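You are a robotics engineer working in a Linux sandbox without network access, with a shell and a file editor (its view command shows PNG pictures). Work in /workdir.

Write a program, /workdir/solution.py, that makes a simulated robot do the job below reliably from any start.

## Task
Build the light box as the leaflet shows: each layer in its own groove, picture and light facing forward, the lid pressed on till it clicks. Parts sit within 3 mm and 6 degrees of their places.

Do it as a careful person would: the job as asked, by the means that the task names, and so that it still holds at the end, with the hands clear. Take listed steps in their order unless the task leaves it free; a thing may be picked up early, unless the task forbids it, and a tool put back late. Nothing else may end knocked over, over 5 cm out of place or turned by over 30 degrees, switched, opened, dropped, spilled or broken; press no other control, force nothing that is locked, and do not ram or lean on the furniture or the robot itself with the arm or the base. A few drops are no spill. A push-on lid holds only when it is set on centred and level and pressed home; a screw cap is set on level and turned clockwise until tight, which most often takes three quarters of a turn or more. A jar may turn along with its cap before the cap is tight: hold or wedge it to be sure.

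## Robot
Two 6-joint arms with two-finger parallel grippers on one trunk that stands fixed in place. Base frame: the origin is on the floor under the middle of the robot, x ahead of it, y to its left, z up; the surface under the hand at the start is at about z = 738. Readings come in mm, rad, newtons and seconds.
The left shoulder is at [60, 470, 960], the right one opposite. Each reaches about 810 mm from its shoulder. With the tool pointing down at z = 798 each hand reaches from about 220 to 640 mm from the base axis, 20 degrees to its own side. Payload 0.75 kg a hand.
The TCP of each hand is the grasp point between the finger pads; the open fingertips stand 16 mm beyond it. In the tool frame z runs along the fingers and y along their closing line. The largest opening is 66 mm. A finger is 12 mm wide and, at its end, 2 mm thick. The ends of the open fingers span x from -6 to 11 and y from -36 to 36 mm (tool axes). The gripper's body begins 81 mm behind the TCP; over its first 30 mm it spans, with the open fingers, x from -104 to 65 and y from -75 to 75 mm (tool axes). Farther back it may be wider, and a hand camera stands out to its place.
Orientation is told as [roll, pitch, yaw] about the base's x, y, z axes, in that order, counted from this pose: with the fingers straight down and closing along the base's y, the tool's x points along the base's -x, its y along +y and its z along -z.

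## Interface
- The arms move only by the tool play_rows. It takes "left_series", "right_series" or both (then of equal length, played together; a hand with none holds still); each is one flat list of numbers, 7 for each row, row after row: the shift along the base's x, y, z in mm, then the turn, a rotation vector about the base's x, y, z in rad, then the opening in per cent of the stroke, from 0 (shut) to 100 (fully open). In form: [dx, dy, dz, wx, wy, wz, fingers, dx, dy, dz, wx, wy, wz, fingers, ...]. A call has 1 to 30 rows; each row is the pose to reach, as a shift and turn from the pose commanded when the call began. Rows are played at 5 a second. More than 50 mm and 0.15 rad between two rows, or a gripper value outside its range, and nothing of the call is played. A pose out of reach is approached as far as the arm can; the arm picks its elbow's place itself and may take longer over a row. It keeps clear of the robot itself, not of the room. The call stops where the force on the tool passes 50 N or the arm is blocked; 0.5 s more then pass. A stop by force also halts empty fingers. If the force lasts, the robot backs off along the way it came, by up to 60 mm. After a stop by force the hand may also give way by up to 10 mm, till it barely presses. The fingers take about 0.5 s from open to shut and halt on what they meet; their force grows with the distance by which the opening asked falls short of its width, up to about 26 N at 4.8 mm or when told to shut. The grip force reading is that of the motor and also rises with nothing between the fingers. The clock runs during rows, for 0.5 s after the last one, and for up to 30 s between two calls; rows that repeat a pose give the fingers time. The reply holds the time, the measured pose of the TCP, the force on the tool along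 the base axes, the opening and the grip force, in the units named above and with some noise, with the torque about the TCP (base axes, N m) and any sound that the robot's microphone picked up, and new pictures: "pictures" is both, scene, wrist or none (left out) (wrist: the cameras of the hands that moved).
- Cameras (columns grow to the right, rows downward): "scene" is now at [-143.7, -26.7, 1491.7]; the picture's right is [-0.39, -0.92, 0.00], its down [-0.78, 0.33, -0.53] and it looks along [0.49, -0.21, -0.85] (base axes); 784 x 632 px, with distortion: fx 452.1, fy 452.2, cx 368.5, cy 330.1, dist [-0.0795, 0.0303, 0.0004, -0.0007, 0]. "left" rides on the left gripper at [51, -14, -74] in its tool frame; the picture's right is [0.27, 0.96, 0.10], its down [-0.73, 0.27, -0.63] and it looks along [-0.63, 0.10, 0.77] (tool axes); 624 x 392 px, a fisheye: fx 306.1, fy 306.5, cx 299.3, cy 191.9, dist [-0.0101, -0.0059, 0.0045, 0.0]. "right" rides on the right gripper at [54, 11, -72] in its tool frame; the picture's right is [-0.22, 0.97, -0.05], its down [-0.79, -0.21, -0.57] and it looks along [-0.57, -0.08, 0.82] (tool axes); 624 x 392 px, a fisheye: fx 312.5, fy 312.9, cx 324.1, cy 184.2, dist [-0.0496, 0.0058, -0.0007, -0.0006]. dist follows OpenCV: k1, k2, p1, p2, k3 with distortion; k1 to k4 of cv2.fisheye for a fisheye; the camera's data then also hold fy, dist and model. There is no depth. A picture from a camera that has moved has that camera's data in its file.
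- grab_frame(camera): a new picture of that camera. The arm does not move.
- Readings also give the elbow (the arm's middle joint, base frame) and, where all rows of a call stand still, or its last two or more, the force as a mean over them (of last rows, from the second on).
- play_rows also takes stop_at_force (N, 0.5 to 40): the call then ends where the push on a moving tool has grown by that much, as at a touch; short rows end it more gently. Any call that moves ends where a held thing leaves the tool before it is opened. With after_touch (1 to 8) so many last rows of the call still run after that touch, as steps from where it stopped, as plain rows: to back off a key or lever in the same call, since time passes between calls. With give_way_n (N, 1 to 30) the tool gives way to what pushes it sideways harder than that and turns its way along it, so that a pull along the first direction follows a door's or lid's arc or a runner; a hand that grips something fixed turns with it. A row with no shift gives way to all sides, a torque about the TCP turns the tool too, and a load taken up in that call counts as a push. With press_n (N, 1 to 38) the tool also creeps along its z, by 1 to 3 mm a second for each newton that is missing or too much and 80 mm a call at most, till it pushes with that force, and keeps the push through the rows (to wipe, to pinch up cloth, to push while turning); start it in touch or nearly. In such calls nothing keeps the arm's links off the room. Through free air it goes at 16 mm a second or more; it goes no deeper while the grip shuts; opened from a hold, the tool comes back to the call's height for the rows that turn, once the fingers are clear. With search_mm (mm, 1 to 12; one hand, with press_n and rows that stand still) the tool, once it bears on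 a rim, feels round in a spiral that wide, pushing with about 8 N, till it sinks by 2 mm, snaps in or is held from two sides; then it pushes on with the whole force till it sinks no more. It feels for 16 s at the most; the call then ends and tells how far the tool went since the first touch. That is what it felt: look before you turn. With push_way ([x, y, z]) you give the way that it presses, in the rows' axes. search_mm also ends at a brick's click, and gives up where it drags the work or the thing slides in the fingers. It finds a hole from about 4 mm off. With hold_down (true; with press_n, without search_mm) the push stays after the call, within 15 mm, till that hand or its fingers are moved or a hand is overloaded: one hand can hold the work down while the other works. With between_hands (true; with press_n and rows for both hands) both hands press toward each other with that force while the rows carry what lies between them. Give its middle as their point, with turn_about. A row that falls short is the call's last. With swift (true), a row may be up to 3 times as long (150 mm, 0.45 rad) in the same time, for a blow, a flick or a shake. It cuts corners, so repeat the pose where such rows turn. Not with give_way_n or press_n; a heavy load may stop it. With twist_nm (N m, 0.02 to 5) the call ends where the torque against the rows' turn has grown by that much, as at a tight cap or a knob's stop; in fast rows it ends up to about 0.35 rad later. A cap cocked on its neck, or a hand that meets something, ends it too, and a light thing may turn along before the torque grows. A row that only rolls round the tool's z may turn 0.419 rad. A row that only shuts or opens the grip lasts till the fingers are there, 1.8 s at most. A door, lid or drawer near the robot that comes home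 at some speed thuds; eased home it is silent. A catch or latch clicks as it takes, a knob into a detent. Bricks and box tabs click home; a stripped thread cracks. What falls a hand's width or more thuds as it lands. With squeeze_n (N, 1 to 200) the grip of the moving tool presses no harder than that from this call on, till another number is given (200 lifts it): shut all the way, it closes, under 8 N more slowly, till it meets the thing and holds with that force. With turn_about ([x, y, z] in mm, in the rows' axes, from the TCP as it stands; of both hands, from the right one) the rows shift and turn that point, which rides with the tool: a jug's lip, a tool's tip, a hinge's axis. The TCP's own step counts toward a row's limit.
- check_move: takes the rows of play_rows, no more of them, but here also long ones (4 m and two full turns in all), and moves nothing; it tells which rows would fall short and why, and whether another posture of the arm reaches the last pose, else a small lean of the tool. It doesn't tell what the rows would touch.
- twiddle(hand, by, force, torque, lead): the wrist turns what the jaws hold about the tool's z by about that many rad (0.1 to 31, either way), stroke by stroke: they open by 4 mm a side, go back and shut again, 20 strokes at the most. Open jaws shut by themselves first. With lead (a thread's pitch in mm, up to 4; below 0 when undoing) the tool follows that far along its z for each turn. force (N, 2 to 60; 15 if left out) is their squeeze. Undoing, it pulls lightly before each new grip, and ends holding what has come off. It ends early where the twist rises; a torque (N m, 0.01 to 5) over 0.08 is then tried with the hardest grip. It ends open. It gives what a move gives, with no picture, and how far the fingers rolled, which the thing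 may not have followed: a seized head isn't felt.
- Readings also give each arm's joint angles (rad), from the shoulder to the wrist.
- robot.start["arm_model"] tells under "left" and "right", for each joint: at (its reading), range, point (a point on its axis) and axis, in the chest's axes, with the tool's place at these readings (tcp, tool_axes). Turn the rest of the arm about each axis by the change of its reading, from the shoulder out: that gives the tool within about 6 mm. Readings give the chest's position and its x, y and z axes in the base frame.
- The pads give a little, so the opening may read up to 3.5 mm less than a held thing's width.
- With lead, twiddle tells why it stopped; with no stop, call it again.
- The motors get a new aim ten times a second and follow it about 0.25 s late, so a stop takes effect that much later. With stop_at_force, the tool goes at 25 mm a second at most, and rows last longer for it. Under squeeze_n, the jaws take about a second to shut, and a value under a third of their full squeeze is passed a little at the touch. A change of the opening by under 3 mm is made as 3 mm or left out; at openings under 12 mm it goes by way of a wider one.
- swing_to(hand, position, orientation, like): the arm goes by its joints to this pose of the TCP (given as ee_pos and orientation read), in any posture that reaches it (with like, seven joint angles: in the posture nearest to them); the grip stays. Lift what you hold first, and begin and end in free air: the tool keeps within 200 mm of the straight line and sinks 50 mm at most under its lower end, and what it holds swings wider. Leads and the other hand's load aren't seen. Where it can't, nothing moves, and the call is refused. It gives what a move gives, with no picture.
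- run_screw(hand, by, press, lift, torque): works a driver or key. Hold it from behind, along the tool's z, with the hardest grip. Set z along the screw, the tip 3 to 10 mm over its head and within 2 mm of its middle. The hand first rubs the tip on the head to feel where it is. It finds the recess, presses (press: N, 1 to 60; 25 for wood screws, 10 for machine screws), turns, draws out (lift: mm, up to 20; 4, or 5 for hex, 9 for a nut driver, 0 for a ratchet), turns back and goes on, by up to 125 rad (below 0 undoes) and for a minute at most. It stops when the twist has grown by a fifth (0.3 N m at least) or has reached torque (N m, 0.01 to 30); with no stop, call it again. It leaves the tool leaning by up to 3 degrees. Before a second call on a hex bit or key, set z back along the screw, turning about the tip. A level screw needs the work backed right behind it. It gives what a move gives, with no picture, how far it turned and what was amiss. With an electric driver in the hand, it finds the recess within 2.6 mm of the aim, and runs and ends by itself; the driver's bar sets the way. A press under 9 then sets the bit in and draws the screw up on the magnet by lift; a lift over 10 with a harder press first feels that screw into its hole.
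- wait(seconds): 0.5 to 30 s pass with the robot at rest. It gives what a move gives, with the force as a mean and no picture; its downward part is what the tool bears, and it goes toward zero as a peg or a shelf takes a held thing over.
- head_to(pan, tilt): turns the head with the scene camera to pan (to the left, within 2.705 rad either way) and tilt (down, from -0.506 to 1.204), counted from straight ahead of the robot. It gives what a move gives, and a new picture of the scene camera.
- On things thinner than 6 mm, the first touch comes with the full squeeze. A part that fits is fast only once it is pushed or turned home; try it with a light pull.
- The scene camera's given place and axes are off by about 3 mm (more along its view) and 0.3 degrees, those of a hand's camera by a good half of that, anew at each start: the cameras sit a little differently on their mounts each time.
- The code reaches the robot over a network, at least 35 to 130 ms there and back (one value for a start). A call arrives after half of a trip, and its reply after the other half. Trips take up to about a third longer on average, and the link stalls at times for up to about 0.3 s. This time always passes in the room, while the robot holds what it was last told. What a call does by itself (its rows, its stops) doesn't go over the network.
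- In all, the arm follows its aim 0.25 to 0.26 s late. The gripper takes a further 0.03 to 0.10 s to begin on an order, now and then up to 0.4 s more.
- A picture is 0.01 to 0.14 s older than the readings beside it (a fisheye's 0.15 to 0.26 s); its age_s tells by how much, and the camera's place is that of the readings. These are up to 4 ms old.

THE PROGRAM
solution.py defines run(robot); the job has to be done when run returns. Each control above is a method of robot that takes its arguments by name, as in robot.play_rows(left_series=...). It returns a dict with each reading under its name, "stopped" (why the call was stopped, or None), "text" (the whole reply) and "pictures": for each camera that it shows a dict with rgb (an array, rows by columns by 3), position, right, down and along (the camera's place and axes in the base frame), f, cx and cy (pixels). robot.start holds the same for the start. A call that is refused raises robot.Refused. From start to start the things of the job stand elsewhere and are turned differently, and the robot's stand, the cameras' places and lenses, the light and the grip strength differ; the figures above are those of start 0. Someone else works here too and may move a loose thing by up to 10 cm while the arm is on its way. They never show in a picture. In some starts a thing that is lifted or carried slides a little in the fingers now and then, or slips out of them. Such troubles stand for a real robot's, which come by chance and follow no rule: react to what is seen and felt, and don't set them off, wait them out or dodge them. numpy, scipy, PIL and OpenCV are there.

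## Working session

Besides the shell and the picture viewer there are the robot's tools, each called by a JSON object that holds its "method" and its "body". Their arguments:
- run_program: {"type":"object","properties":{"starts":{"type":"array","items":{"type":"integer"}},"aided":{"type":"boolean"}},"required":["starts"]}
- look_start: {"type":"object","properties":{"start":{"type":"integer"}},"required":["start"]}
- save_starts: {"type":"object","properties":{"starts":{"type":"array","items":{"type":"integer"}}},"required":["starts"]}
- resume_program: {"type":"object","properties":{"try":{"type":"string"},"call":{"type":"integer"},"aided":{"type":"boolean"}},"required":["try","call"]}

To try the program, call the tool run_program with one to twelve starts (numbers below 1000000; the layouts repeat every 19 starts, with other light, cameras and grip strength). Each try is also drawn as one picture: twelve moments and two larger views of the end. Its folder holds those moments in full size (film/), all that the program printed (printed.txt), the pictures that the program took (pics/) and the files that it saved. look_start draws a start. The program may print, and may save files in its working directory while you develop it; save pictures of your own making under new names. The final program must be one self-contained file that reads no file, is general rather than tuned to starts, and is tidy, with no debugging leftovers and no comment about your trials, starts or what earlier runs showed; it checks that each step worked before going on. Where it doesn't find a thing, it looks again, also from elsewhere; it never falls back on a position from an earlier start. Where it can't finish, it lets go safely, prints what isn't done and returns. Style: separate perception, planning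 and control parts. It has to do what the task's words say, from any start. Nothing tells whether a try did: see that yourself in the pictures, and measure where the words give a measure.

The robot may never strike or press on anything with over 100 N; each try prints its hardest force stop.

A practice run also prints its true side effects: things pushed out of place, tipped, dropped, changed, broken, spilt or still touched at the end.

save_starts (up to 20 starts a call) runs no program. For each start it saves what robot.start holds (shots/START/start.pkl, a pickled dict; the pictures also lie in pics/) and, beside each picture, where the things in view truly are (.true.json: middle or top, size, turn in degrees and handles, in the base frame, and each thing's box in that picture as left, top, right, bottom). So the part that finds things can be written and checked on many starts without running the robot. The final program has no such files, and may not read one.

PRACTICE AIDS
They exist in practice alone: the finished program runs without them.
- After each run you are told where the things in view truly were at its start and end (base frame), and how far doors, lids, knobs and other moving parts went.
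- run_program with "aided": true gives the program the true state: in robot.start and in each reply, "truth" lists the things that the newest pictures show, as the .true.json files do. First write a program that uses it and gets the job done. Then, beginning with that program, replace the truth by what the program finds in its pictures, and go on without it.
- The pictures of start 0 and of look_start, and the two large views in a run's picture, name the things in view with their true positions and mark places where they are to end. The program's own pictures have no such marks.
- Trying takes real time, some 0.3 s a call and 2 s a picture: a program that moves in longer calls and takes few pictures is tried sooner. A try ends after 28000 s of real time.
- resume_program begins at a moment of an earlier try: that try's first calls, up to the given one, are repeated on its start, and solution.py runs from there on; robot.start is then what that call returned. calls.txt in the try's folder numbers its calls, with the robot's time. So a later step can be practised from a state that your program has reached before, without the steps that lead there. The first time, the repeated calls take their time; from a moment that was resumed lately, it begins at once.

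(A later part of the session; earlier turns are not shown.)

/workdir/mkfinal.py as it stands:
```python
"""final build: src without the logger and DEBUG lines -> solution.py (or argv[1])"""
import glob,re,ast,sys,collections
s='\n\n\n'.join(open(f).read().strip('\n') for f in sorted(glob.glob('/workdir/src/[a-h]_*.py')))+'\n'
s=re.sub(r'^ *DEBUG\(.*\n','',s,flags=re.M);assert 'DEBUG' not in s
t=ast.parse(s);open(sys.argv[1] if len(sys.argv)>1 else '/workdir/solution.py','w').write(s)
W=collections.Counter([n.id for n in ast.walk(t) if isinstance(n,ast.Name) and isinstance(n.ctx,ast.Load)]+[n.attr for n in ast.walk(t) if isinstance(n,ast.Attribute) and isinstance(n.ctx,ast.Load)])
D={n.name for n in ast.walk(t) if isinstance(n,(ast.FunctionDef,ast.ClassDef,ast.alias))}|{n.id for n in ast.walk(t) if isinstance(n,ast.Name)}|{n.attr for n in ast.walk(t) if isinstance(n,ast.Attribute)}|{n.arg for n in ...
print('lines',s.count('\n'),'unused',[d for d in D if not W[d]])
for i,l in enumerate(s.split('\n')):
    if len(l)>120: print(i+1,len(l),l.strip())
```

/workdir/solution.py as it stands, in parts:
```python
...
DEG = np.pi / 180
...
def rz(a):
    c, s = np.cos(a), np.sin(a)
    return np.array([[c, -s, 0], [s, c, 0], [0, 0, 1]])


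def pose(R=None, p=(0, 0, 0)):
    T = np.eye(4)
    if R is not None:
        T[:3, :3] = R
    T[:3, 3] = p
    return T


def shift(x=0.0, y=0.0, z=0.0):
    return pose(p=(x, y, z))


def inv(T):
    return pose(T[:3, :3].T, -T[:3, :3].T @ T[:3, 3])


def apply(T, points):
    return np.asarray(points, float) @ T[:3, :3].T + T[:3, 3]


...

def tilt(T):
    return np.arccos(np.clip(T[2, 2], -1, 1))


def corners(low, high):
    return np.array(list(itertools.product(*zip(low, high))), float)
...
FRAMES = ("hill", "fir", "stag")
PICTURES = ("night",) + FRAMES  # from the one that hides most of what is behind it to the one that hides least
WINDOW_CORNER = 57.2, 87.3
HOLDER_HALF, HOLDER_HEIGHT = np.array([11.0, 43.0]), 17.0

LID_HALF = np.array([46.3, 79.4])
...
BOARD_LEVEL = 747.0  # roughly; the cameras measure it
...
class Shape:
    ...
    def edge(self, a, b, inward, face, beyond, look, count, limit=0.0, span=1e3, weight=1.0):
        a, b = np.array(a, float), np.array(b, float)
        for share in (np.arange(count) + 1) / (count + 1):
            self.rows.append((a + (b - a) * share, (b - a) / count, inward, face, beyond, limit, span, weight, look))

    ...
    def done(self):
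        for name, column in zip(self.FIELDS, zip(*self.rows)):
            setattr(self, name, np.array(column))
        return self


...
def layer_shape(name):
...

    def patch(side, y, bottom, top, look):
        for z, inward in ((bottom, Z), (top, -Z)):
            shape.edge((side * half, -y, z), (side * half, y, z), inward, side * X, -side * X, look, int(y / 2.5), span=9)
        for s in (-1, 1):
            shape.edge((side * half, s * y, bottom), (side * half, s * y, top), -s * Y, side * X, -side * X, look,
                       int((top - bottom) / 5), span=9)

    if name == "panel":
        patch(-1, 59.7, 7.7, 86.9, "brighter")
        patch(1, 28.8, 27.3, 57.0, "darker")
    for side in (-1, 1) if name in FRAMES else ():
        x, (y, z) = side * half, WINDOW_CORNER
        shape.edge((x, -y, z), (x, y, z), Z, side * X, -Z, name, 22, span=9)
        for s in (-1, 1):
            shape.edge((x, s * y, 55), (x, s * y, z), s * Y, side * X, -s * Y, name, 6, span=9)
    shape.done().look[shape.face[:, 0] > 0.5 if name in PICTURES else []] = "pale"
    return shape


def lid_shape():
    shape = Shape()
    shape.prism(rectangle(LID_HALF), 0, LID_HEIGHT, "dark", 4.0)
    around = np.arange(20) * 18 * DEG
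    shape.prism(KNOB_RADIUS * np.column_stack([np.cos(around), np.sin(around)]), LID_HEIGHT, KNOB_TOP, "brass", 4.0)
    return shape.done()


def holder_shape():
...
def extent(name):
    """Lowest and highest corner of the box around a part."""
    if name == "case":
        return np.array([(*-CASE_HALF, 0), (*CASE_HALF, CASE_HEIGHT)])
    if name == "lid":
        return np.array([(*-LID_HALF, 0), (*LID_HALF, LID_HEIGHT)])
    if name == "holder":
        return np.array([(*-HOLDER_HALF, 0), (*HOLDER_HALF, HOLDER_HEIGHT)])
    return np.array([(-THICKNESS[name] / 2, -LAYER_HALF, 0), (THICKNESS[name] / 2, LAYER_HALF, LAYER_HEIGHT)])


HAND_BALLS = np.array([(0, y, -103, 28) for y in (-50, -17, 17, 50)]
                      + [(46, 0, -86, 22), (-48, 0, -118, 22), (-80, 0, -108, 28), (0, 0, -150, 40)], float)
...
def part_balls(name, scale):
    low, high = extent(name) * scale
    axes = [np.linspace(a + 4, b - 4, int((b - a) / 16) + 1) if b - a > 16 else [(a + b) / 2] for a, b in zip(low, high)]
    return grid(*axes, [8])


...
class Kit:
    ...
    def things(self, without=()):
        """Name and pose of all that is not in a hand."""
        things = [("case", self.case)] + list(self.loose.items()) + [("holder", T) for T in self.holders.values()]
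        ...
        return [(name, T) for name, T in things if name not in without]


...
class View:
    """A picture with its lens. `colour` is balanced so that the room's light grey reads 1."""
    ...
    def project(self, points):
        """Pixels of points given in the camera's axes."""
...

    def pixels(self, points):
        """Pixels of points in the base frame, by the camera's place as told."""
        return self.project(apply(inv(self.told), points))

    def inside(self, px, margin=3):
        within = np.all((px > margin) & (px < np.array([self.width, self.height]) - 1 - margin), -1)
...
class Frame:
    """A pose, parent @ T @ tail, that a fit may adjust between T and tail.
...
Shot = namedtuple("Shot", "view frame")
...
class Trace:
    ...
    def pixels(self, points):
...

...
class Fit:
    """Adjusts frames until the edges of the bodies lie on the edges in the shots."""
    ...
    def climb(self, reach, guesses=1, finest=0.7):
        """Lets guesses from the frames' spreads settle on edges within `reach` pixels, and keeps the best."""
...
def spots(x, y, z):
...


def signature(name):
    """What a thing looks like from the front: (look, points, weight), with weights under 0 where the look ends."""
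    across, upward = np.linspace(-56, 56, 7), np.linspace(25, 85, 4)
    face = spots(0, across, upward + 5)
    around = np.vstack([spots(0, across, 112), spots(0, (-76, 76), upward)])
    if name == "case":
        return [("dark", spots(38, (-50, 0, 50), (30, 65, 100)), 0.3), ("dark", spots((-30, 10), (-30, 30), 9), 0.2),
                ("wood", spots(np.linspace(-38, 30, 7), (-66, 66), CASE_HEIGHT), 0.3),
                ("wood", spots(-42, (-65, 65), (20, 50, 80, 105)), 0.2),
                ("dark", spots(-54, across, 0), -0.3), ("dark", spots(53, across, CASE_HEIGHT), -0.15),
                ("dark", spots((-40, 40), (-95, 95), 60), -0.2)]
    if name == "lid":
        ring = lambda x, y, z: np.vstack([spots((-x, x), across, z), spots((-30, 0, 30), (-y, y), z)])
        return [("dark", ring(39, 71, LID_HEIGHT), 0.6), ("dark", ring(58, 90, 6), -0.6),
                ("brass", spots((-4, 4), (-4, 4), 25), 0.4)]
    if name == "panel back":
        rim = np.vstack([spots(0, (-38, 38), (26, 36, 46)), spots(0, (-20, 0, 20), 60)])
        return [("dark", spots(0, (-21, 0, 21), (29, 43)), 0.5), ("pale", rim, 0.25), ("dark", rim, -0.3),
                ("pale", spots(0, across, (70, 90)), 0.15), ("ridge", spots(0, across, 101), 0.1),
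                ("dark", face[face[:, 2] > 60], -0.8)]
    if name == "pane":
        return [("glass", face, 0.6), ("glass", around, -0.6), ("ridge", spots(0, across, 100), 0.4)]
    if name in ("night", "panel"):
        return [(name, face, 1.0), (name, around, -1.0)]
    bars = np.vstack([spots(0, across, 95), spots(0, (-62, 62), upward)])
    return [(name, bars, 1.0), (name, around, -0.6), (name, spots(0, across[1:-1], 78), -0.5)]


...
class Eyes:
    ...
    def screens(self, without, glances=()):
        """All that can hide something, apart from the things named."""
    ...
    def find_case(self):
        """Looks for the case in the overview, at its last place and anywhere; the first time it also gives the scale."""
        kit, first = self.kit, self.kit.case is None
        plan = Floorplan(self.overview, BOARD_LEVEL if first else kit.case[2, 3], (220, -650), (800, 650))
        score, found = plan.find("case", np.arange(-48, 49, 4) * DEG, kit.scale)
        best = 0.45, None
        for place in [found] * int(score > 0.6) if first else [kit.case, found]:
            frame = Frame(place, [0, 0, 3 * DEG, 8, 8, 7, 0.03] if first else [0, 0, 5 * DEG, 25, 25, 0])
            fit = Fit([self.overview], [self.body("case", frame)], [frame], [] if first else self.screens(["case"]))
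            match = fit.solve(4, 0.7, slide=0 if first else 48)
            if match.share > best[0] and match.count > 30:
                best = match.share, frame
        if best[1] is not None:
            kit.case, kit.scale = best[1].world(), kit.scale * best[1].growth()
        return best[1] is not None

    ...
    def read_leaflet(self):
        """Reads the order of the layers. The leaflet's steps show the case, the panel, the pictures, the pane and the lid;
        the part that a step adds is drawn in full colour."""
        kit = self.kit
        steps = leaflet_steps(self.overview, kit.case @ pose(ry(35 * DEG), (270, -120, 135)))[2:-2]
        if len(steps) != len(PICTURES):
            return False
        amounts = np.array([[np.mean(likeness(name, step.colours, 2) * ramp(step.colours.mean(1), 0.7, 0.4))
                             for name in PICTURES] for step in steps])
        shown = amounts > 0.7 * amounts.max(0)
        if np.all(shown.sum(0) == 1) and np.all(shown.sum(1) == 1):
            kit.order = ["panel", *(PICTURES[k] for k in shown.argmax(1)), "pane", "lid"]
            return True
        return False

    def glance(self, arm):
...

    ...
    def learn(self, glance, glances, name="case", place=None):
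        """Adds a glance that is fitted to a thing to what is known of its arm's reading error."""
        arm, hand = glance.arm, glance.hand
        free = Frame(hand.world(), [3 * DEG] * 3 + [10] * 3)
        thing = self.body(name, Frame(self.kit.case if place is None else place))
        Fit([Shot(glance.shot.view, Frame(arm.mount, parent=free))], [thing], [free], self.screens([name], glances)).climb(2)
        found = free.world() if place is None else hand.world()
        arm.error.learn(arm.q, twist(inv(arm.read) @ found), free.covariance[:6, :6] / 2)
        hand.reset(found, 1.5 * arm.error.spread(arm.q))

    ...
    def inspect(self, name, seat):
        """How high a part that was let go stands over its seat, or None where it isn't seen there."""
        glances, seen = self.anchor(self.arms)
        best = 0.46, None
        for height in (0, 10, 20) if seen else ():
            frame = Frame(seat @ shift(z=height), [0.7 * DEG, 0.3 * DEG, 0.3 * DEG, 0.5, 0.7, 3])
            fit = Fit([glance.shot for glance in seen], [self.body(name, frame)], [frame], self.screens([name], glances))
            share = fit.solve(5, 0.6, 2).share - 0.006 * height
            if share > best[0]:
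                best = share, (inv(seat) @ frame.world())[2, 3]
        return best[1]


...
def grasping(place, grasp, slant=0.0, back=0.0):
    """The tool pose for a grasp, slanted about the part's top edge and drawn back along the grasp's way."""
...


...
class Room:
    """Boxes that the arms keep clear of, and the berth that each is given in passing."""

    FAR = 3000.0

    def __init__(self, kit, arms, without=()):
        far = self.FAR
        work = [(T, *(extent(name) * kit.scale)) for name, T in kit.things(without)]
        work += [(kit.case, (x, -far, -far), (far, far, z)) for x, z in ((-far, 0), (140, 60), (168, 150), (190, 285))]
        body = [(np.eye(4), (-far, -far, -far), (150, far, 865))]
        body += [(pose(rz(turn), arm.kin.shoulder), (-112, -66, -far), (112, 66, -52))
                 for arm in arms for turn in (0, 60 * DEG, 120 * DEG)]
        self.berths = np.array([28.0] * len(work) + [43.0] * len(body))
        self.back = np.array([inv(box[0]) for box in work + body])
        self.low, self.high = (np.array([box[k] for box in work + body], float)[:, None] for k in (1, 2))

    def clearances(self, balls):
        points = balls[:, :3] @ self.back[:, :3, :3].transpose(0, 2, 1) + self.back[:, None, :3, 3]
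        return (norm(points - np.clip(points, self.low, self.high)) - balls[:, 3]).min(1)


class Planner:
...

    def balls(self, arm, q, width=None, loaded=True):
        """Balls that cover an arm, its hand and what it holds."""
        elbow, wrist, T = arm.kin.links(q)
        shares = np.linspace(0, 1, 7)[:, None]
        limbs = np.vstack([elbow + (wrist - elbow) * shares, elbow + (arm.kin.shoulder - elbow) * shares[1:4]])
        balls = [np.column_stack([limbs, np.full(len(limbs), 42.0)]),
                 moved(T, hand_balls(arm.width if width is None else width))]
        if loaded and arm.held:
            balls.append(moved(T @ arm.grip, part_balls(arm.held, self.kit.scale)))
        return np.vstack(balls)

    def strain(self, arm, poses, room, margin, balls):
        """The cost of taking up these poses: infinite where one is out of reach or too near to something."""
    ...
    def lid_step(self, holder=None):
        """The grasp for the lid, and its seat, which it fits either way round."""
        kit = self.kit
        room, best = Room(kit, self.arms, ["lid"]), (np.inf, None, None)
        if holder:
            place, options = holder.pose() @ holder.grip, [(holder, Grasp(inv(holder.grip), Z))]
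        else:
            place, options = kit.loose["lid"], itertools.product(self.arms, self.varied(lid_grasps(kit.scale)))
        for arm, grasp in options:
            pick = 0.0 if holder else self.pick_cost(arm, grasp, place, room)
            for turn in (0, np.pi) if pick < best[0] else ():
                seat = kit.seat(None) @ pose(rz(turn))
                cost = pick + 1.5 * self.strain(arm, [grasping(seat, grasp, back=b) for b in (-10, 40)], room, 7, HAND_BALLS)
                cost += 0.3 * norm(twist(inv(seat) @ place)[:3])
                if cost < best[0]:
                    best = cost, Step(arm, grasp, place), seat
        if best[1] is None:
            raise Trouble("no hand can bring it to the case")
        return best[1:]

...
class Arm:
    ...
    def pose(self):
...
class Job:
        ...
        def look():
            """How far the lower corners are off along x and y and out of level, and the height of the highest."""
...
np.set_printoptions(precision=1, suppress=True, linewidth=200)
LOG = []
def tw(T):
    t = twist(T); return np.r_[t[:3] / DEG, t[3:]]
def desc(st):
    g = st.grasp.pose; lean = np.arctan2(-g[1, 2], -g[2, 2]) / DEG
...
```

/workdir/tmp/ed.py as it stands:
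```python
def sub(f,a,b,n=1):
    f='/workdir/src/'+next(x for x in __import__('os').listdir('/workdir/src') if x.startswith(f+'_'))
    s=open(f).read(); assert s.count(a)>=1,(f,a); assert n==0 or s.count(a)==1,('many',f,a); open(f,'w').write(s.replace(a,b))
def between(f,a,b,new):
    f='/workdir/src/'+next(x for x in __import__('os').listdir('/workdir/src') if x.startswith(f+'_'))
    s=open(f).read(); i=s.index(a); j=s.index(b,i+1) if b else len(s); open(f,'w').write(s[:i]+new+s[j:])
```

```bash
cd /workdir && cat src/h_job.py
```

```text
# ======================================================================== the job

# Before a look: how well the part's pose is known, how far the hand's is doubted, and the share of edges to be seen.
Prior = namedtuple("Prior", "spread doubt share")
ON_BOARD = Prior([0.5 * DEG, 1.5 * DEG, 2 * DEG, 4, 4, 1.5], 1.5, 0.6)
IN_HAND = Prior([4 * DEG, 1.5 * DEG, 1.5 * DEG, 4, 5, 5], 1.5, 0.45)
JUST_SEEN = Prior([0.3 * DEG, 0.9 * DEG, 0.9 * DEG, 2.5, 0.6, 0.6], 0.6, 0.33)

HOME = 2.6  # a part that stands lower than this over its seat is home
LID_PRESS = range(8, 65, 7), 44


class Job:
    def __init__(self, robot):
        self.robot, self.kit = robot, Kit()
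        self.arms = [Arm(robot, "left"), Arm(robot, "right")]
        self.eyes, self.plan = Eyes(robot, self.arms, self.kit), Planner(self.arms, self.kit)
        self.mishaps = Trouble, robot.Refused

    # ---- moving about

    def travel(self, arm, goal, opening=None):
        """Brings an arm to a goal through free air; the other one makes way if it has to."""
        other = self.plan.other(arm)
        for _ in range(3):
            route = self.plan.route(arm, goal)
            if route is None and not other.held and goal is not arm.home:
                self.travel(other, other.home)
                route = self.plan.route(arm, goal)
            route = route or self.plan.route(arm, goal, 0.02)
            if route and (arm.swing(route, opening) or norm(arm.q - goal) < 0.1):
                return self.check_hold(arm)
            DEBUG("no way" if route is None else "stopped", arm.side)
            self.check_hold(arm)
            arm.slide(shift(z=25) @ arm.pose(), free=False)
        raise Trouble("there is no free way for the %s arm" % arm.side)

    def park(self):
        """Raises the hands and what they hold clear of the work, and moves them aside."""
        for arm in self.arms:
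            balls = self.plan.balls(arm, arm.q)
            lacking = self.kit.case[2, 3] + CASE_HEIGHT + 30 - (balls[:, 2] - balls[:, 3]).min()
            if lacking > 0:
                arm.slide(shift(z=lacking) @ arm.pose(), free=False)
        for arm in sorted(self.arms, key=lambda arm: bool(arm.held)):
            self.travel(arm, arm.home, None if arm.held else 100)

    def make_room(self, arm, poses):
        other = self.plan.other(arm)
        beside = self.plan.balls(other, other.q)
        if any(gap(self.plan.balls(arm, arm.kin.inverse(T), STROKE), beside) < 70 for T in poses):
            self.travel(other, other.home)

    def watch(self, watcher, holder, poses, round_by=40):
        others = [self.plan.balls(holder, holder.kin.inverse(T)) for T in poses]
        self.travel(watcher, self.plan.watchpost(watcher, others, round_by), 100)

    def watch_with_both(self, angles):
        for round_by, arm in sorted(zip(angles, self.arms), key=lambda pair: -pair[0]):
            other = self.plan.other(arm)
            self.watch(arm, other, [other.read], round_by)

    def check_hold(self, arm):
        if arm.held and arm.width < 0.4:
            arm.held = None
            raise Trouble("it has slipped out of the fingers")

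    # ---- finding things

    def search(self, find, what):
        """Tries the overview, then new ones with the head turned elsewhere."""
        middle = np.array([470.0, -80.0, BOARD_LEVEL]) if self.kit.case is None else self.kit.case[:3, 3]
        for aside in (None, 0, 250, -250):
            if aside is not None:
                self.eyes.look_around(middle + Y * aside)
            if self.eyes.overview and find():
                return
        raise Trouble("the %s is not to be seen" % what)

    def survey(self):
        """Finds the kit from afar, then measures it, and where the hands truly are, from several sides."""
        eyes, kit = self.eyes, self.kit
        for arm in self.arms:
            arm.swing([arm.home])
        self.search(eyes.find_case, "case")
        for name in kit.order:
            eyes.find_part(name)
        glances = []
        for angles in ((45, 45), (70, 20), (20, 70)):
            with contextlib.suppress(Trouble):
                self.watch_with_both(angles)
                glances += eyes.anchor(self.arms)[1] if glances else eyes.calibrate()
        for name in kit.order:
            if eyes.find_part(name):
                eyes.refine(name, glances)
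        DEBUG("survey", len(glances))

    def read_leaflet(self):
        try:
            if not self.eyes.read_leaflet():
                self.park()
                self.search(self.eyes.read_leaflet, "order on the leaflet")
        except Trouble as trouble:
            print("The pictures are stacked by how much they hide: %s." % trouble)
        DEBUG("order", self.kit.order)

    def look_anew(self):
        """Clears the view, and finds the case and the loose parts again."""
        self.park()
        self.eyes.overview = None
        self.search(self.eyes.find_case, "case")
        for name in self.kit.loose:
            self.eyes.find_part(name)

    # ---- taking a part

    def sight(self, step, name, giver, prior):
        """Measures a part anew, and gives the tool pose that takes it, with its slant. What leans is taken upright."""
        arm, grasp, _ = step
        if giver:
            place = self.eyes.sight(arm, name, giver.pose() @ giver.grip, prior)
            giver.grip = inv(giver.pose()) @ place
            return grasping(place, grasp), 0.0
        self.kit.loose[name] = self.eyes.sight(arm, name, self.kit.loose[name], prior)
        place = upright(self.kit.loose[name])
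        slant = least_slant(arm, place, grasp)
        return grasping(place, grasp, slant), slant

    def take(self, step, name, giver=None):
        """Looks at a part from aslant and from close by, and shuts the fingers on it. Gives the hand's slant."""
        arm, other, away = step.arm, self.plan.other(step.arm), step.place[:3, :3] @ step.grasp.way
        tool = grasping(step.place, step.grasp)
        rough = IN_HAND if giver else ON_BOARD
        lookout = None if name == "lid" else self.plan.lookout(step, name, [self.plan.balls(other, other.q)])
        if lookout is not None:
            self.travel(arm, lookout, 100)
            tool, _ = self.sight(step, name, giver, rough)
        self.travel(arm, arm.joints_near(pose(p=(BITE + 40) * away) @ tool), 100)
        tool, slant = self.sight(step, name, giver, rough if lookout is None else JUST_SEEN)
        opening = 70 if name == "lid" else 42 + 60 * abs(slant)
        arm.slide(pose(p=(BITE + 12) * away) @ tool, opening)
        arrived = arm.reach(tool)
        for _ in range(3 if arrived and abs(slant) > 6 * DEG else 0):
            tool, slant = self.sight(step, name, giver, JUST_SEEN)
            DEBUG("centre", slant / DEG, tw(inv(arm.pose()) @ tool))
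            if abs((inv(arm.pose()) @ tool)[1, 3]) < 1.5:
                break
            arm.slide(tool)
        thickness = (2 * KNOB_RADIUS if name == "lid" else THICKNESS[name]) * self.kit.scale
        if arrived:
            arm.fingers(0, squeeze_n=FULL_SQUEEZE)
        if not (arrived and max(0.4, thickness - 4) < arm.width < thickness + 3 + 25 * abs(slant)):
            arm.fingers(opening)
            arm.slide(pose(p=(BITE + 30) * away) @ tool)
            raise Trouble("the fingers missed it" if arrived else "the fingers met something")
        arm.held, arm.way, arm.grip = name, step.grasp.way, inv(step.grasp.pose)
        return slant

    def draw_out(self, arm, normal):
        """Lifts the held part clear of its holder, and tells whether it came.

        Where it binds, the arm eases off and tries farther out or in.
        """
        start, height = arm.pose(), 0.0
        outward = normal * np.sign(normal @ arm.kin.to_wrist(start))
        for aside, pull in ((0.7, 14), (3, 20), (-1, 14), (5, 26)):
            before = -np.inf
            while height > before + 3:
                arm.slide(pose(p=aside * outward + (height + pull) * Z) @ start, stride=4, free=False)
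                self.check_hold(arm)
                before, height = height, arm.pose()[2, 3] - start[2, 3]
                DEBUG("drawn", aside, arm.pose()[:3, 3] - start[:3, 3], arm.force, arm.width)
                if height > HOLDER_HEIGHT + 6:
                    return True
            arm.ease()
        return False

    def pick(self, step, name):
        """Takes a part and lifts it. Slanted fingers wedge a layer in its holder, so they hold it lightly there."""
        arm, tool = step.arm, grasping(step.place, step.grasp)
        self.make_room(arm, [tool, shift(z=130) @ tool, shift(-90, 0, 70) @ tool])
        wedged = abs(self.take(step, name)) > 6 * DEG
        start = arm.pose()
        if wedged:
            arm.fingers(0, squeeze_n=10)
        if not self.draw_out(arm, self.kit.loose.pop(name)[:3, 0]):
            self.let_go(arm, 45)
            raise Trouble("it binds in its holder")
        if wedged:
            arm.fingers(0, squeeze_n=FULL_SQUEEZE)
        arm.slide(shift(z=150 if name == "lid" else 125) @ start, stride=20)
        self.check_hold(arm)

    def hand_over(self, step, name):
        taker = step.arm
        giver = self.plan.other(taker)
        self.travel(giver, giver.joints_near(step.place @ inv(giver.grip)))
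        self.take(step._replace(place=giver.pose() @ giver.grip), name, giver)
        away = (giver.pose() @ giver.grip)[:3, :3] @ giver.way
        giver.fingers(45)
        giver.held = None
        giver.slide(pose(p=45 * away) @ giver.pose() @ shift(z=-15))
        taker.still = False
        taker.rest()
        self.check_hold(taker)

    # ---- putting it in

    def measure(self, arm):
        """Where the held part is; it is measured once more if it has slid in the fingers."""
        for _ in range(3):
            expected, place = arm.pose() @ arm.grip, self.eyes.gauge(arm, self.plan.other(arm))
            self.check_hold(arm)
            if place is None:
                raise Trouble("it is not seen in the hand")
            if norm(place[:3, 3] - expected[:3, 3]) < 9:
                break
        return place

    def present(self, arm, hover, lowest):
        """Brings the held part over the case, with the other hand watching."""
        poses = [T @ inv(arm.grip) for T in (hover, lowest)]
        self.travel(arm, arm.joints_near(poses[0]))
        self.watch(self.plan.other(arm), arm, poses)
        self.measure(arm)

    def let_go(self, arm, opening):
        arm.fingers(opening)
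        arm.held = None
        arm.slide(shift(z=30) @ arm.pose(), free=False)
        arm.slide(shift(z=35) @ arm.pose(), 100)

    def thread(self, arm, seat, rim):
        """Lines the held part up over the rim of its seat and leads it in, until its lower corners are seen inside."""
        low, high = extent(arm.held) * self.kit.scale
        feet, mouth = corners(low, high * (1, 1, 0)), seat @ shift(z=rim)

        def look():
            """How far the lower corners are off along x and y and out of level, and the height of the highest."""
            off = apply(inv(mouth) @ self.measure(arm), feet) - feet
            DEBUG("miss", np.r_[np.abs(off[:, :2]).max(0), np.ptp(off[:, 2]), off[:, 2].max()], tw(inv(mouth) @ arm.pose() @ arm.grip))
            return np.r_[np.abs(off[:, :2]).max(0), np.ptp(off[:, 2])], off[:, 2].max()

        self.present(arm, mouth @ shift(z=HOVER), seat)
        for attempt in range(12):
            arm.carry(mouth @ shift(z=6), stride=6)
            miss, height = look()
            for depth, slack in ((6, 0.06 * attempt), (10, 0.8)):
                if np.any(miss > np.array([1.8, 2.8, 3.5]) + slack):
                    break
                arm.carry(mouth @ shift(z=-depth), stride=3.5, free=False)
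                miss, height = look()
                if height < -3 and np.all(miss < 3.5):
                    return
            if height < 3:
                arm.slide(shift(z=12 - height + miss[2]) @ arm.pose(), stride=6, free=False)
                self.measure(arm)
            else:
                arm.carry(mouth @ shift(z=14), stride=6)
        raise Trouble("it does not go into its seat")

    def height_in_seat(self, name, seat, postings=(None, (60, 30), (30, 60))):
        """How far a part stands over its seat, or None where it isn't seen there. In doubt it looks from other sides."""
        heights = []
        for angles in postings:
            if angles:
                self.watch_with_both(angles)
            height = self.eyes.inspect(name, seat)
            DEBUG("seated", name, "[", None if height is None else round(height, 1), "]")
            heights += [] if height is None else [height]
            if heights and heights[-1] < HOME:
                break
        return min(heights, default=None)

    def leave(self, arm, groove, seat, opening):
        """Lets go of a part in its seat and looks whether it is home. If it stands proud, the fingertips push it down."""
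        name, grasp = arm.held, inv(arm.grip)
        self.let_go(arm, opening)
        self.kit.seated[name] = groove
        height = self.height_in_seat(name, seat)
        if height is not None and height > HOME:
            DEBUG("tamp", name)
            top = (KNOB_TOP if name == "lid" else LAYER_HEIGHT) * self.kit.scale
            tool = seat @ shift(z=top - apply(grasp, FINGERTIP * Z)[2]) @ grasp
            self.travel(arm, arm.joints_near(shift(z=50) @ tool), 0)
            arm.feel(tool, 10)
            arm.clicked = False
            arm.press(*(LID_PRESS if name == "lid" else ([6], 20)))
            self.let_go(arm, 0)
            height = self.height_in_seat(name, seat)
        if height is None or height > HOME:
            del self.kit.seated[name]
            raise Trouble("it is not seen home in its seat")

    def fit_layer(self, name, groove):
        kit = self.kit
        steps = self.plan.layer_steps(name, groove, self.holder())
        DEBUG("plan", name, steps)
        if not self.holder():
            self.pick(steps[0], name)
        for step in steps[1:]:
            self.hand_over(step, name)
        arm = steps[-1].arm
        self.thread(arm, kit.seat(groove), (CASE_HEIGHT - CASE_FLOOR) * kit.scale)
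        arm.feel(kit.seat(groove, release_height(inv(arm.grip), kit.scale)) @ inv(arm.grip), 14)
        DEBUG("release", tw(inv(kit.seat(groove)) @ arm.pose() @ arm.grip))
        self.leave(arm, groove, kit.seat(groove), 20)

    def fit_lid(self):
        step, seat = self.plan.lid_step(self.holder())
        DEBUG("plan", "lid", [step])
        arm = step.arm
        if not arm.held:
            self.pick(step, "lid")
        arm.clicked = False
        self.thread(arm, seat, LID_SKIRT * self.kit.scale)
        arm.press(*LID_PRESS)
        if not arm.clicked and (inv(seat) @ self.measure(arm))[2, 3] > 1.5:
            raise Trouble("it does not click")
        self.leave(arm, None, seat, 75)

    # ---- the whole

    def holder(self):
        return next((arm for arm in self.arms if arm.held), None)

    def recover(self, name, groove):
        """Finds a part again after a mishap: in a hand, on the board, or in its seat."""
        kit = self.kit
        self.look_anew()
        if self.holder():
            return

        def stands_free():
            if self.eyes.find_part(name) and kit.in_case(kit.loose[name]):
                del kit.loose[name]
            return name in kit.loose

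        kit.loose.pop(name, None)
        if not stands_free():
            height = self.height_in_seat(name, kit.seat(groove), [(45, 45), (60, 30)])
            if height is not None and height < HOME:
                kit.seated[name] = groove
            else:
                self.park()
                self.search(stands_free, name)

    def fit(self, name):
        """Puts one part in its place; after a mishap it looks round anew and tries again."""
        groove = None if name == "lid" else self.kit.order.index(name)
        for attempt in range(len(self.plan.ASIDE)):
            self.plan.attempt = attempt
            try:
                if attempt or name not in self.kit.loose:
                    self.recover(name, groove)
                if name in self.kit.seated:
                    return None
                return self.fit_lid() if name == "lid" else self.fit_layer(name, groove)
            except self.mishaps as trouble:
                reason = trouble
                DEBUG("TROUBLE", name, trouble)
        raise Trouble("%s: %s" % (name, reason))

    def clear_away(self):
        """Lays down what is still held, and parks the hands."""
        self.park()
        arm = self.holder()
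        place = arm and self.plan.resting_place(arm)
        if place is not None:
            self.travel(arm, arm.joints_near(shift(z=120) @ place @ inv(arm.grip)))
            arm.feel(place @ inv(arm.grip), 10)
            self.let_go(arm, 60)
            self.park()

    def build(self):
        try:
            self.survey()
            self.read_leaflet()
            for name in self.kit.order:
                self.fit(name)
            print("The light box is built.")
        except self.mishaps as trouble:
            missing = [name for name in self.kit.order if name not in self.kit.seated]
            print("Not fitted: %s (%s)" % (", ".join(missing), trouble))
        try:
            if self.kit.case is not None:
                self.clear_away()
        except self.mishaps as trouble:
            print("The hands are not parked (%s)" % trouble)


def run(robot):
    Job(robot).build()
```

```bash
cd /workdir && cp -r src old/src_019pre && cat > tmp/e1.py <<'EOF'
exec(open('/workdir/tmp/ed.py').read())
sub('a','''def tilt(T):
    return np.arccos(np.clip(T[2, 2], -1, 1))


''','')
sub('c','''    def pixels(self, points):
        """Pixels of points in the base frame, by the camera's place as told."""
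        return self.project(apply(inv(self.told), points))

''','')
sub('z','LOG = []\n','''LOG = []
def tilt(T): return np.arccos(np.clip(T[2, 2], -1, 1))
View.pixels = lambda self, points: self.project(apply(inv(self.told), points))
''')
sub('f','def balls(self, arm, q, width=None, loaded=True):','def balls(self, arm, q, width=None):')
sub('f','if loaded and arm.held:','if arm.held:')
between('b','    def patch(side','def lid_shape','''    def patch(side, y, bottom, top, look):
        x, face = side * half, side * X
        for z, inward in ((bottom, Z), (top, -Z)):
            shape.edge((x, -y, z), (x, y, z), inward, face, -face, look, int(y / 2.5), span=9)
        for s in (-1, 1):
            shape.edge((x, s * y, bottom), (x, s * y, top), -s * Y, face, -face, look, int((top - bottom) / 5), span=9)

    def window(side, y, top):
        x, face = side * half, side * X
        shape.edge((x, -y, top), (x, y, top), Z, face, -Z, name, 22, span=9)
        for s in (-1, 1):
            shape.edge((x, s * y, 55), (x, s * y, top), s * Y, face, -s * Y, name, 6, span=9)

    if name == "panel":
        patch(-1, *PANEL_LIGHT, "brighter")
        patch(1, *PANEL_COVER, "darker")
    if name in FRAMES:
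        window(-1, *WINDOW_CORNER)
        window(1, *WINDOW_CORNER)
    shape.done()
    if name in PICTURES:
        unprinted_back = shape.face[:, 0] > 0.5
        shape.look[unprinted_back] = "pale"
    return shape


''')
sub('b','WINDOW_CORNER = 57.2, 87.3\n','''WINDOW_CORNER = 57.2, 87.3
PANEL_LIGHT, PANEL_COVER = (59.7, 7.7, 86.9), (28.8, 27.3, 57.0)  # on its front and back: half width, bottom, top
''')
sub('b','''    axes = [np.linspace(a + 4, b - 4, int((b - a) / 16) + 1) if b - a > 16 else [(a + b) / 2] for a, b in zip(low, high)]
''','''    axes = [np.linspace(a + 4, b - 4, int((b - a) / 16) + 1) if b - a > 16 else [(a + b) / 2]
            for a, b in zip(low, high)]
''')
sub('d','''        ring = lambda x, y, z: np.vstack([spots((-x, x), across, z), spots((-30, 0, 30), (-y, y), z)])
''','')
sub('d','''    if name == "case":
        return [("dark", spots(38''','''
    def ring(x, y, z):
        return np.vstack([spots((-x, x), across, z), spots((-30, 0, 30), (-y, y), z)])

    if name == "case":
        return [("dark", spots(38''')
sub('e','"""Looks for the case in the overview, at its last place and anywhere; the first time it also gives the scale."""','"""Looks for the case in the overview, where it was last seen and anywhere. The first find sets the scale."""')
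sub('e','''"""Reads the order of the layers. The leaflet's steps show the case, the panel, the pictures, the pane and the lid;
        the part that a step adds is drawn in full colour."""''','''"""Reads the order of the layers, and tells whether it could.

        The steps show the case, the panel, the pictures, the pane and the lid; what a step adds is in full colour.
        """''')
sub('e','''        Fit([Shot(glance.shot.view, Frame(arm.mount, parent=free))], [thing], [free], self.screens([name], glances)).climb(2)
''','''        shot = Shot(glance.shot.view, Frame(arm.mount, parent=free))
        Fit([shot], [thing], [free], self.screens([name], glances)).climb(2)
''')
sub('e','''        best = 0.46, None
        for height in (0, 10, 20) if seen else ():
            frame = Frame(seat @ shift(z=height), [0.7 * DEG, 0.3 * DEG, 0.3 * DEG, 0.5, 0.7, 3])
            fit = Fit([glance.shot for glance in seen], [self.body(name, frame)], [frame], self.screens([name], glances))
''','''        shots, best = [glance.shot for glance in seen], (0.46, None)
        for height in (0, 10, 20) if seen else ():
            frame = Frame(seat @ shift(z=height), [0.7 * DEG, 0.3 * DEG, 0.3 * DEG, 0.5, 0.7, 3])
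            fit = Fit(shots, [self.body(name, frame)], [frame], self.screens([name], glances))
''')
sub('f','''                cost = pick + 1.5 * self.strain(arm, [grasping(seat, grasp, back=b) for b in (-10, 40)], room, 7, HAND_BALLS)
''','''                poses = [grasping(seat, grasp, back=back) for back in (-10, 40)]
                cost = pick + 1.5 * self.strain(arm, poses, room, 7, HAND_BALLS)
''')
between('f','    FAR = 3000.0\n','        self.berths','''    FAR = 3000.0
    BOARD_AND_LEAFLET = (-FAR, 0), (140, 60), (168, 150), (190, 285)  # as steps: from how far back, and how high
    TRUNK = (-FAR, -FAR, -FAR), (150, FAR, 865)
    PEDESTAL = (-112, -66, -FAR), (112, 66, -52)  # three of these make the round base under a shoulder

    def __init__(self, kit, arms, without=()):
        far = self.FAR
        work = [(T, *(extent(name) * kit.scale)) for name, T in kit.things(without)]
        work += [(kit.case, (x, -far, -far), (far, far, z)) for x, z in self.BOARD_AND_LEAFLET]
        body = [(np.eye(4), *self.TRUNK)]
        body += [(pose(rz(turn * DEG), arm.kin.shoulder), *self.PEDESTAL) for arm in arms for turn in (0, 60, 120)]
''')
sub('h','''"""How far a part stands over its seat, or None where it isn't seen there. In doubt it looks from other sides."""''','''"""How far a part stands over its seat, or None if it isn't there. In doubt it looks from other sides."""''')
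sub('h','''"""Lets go of a part in its seat and looks whether it is home. If it stands proud, the fingertips push it down."""''','''"""Lets go of a part in its seat and looks whether it is home; what stands proud is pushed down."""''')
sub('h','LID_PRESS = range(8, 65, 7), 44\n','''Press = namedtuple("Press", "forces most")
LID_PRESS, LAYER_PRESS = Press(range(8, 65, 7), 44), Press([6], 20)
AHEAD = np.array([470.0, -80.0, BOARD_LEVEL])  # where the head looks first
''')
sub('h','else ([6], 20)))','else LAYER_PRESS))')
sub('h','middle = np.array([470.0, -80.0, BOARD_LEVEL]) if','middle = AHEAD if')
EOF
python3 tmp/e1.py && python3 mkfinal.py && python3 -c "
import solution" && grep -n "exec\|import" tmp/plan.py tmp/dry.py | head; cp solution.py old/final_019.py
```

```text
lines 2019 unused ['_', '__init__', 'run', 'numpy']
tmp/plan.py:1:exec(open('tmp/dbg.py').read())
tmp/dry.py:2:exec(open('/workdir/tmp/plan.py').read().split("if __name__")[0])
tmp/dry.py:3:import traceback
tmp/dry.py:27:    import io,contextlib
```

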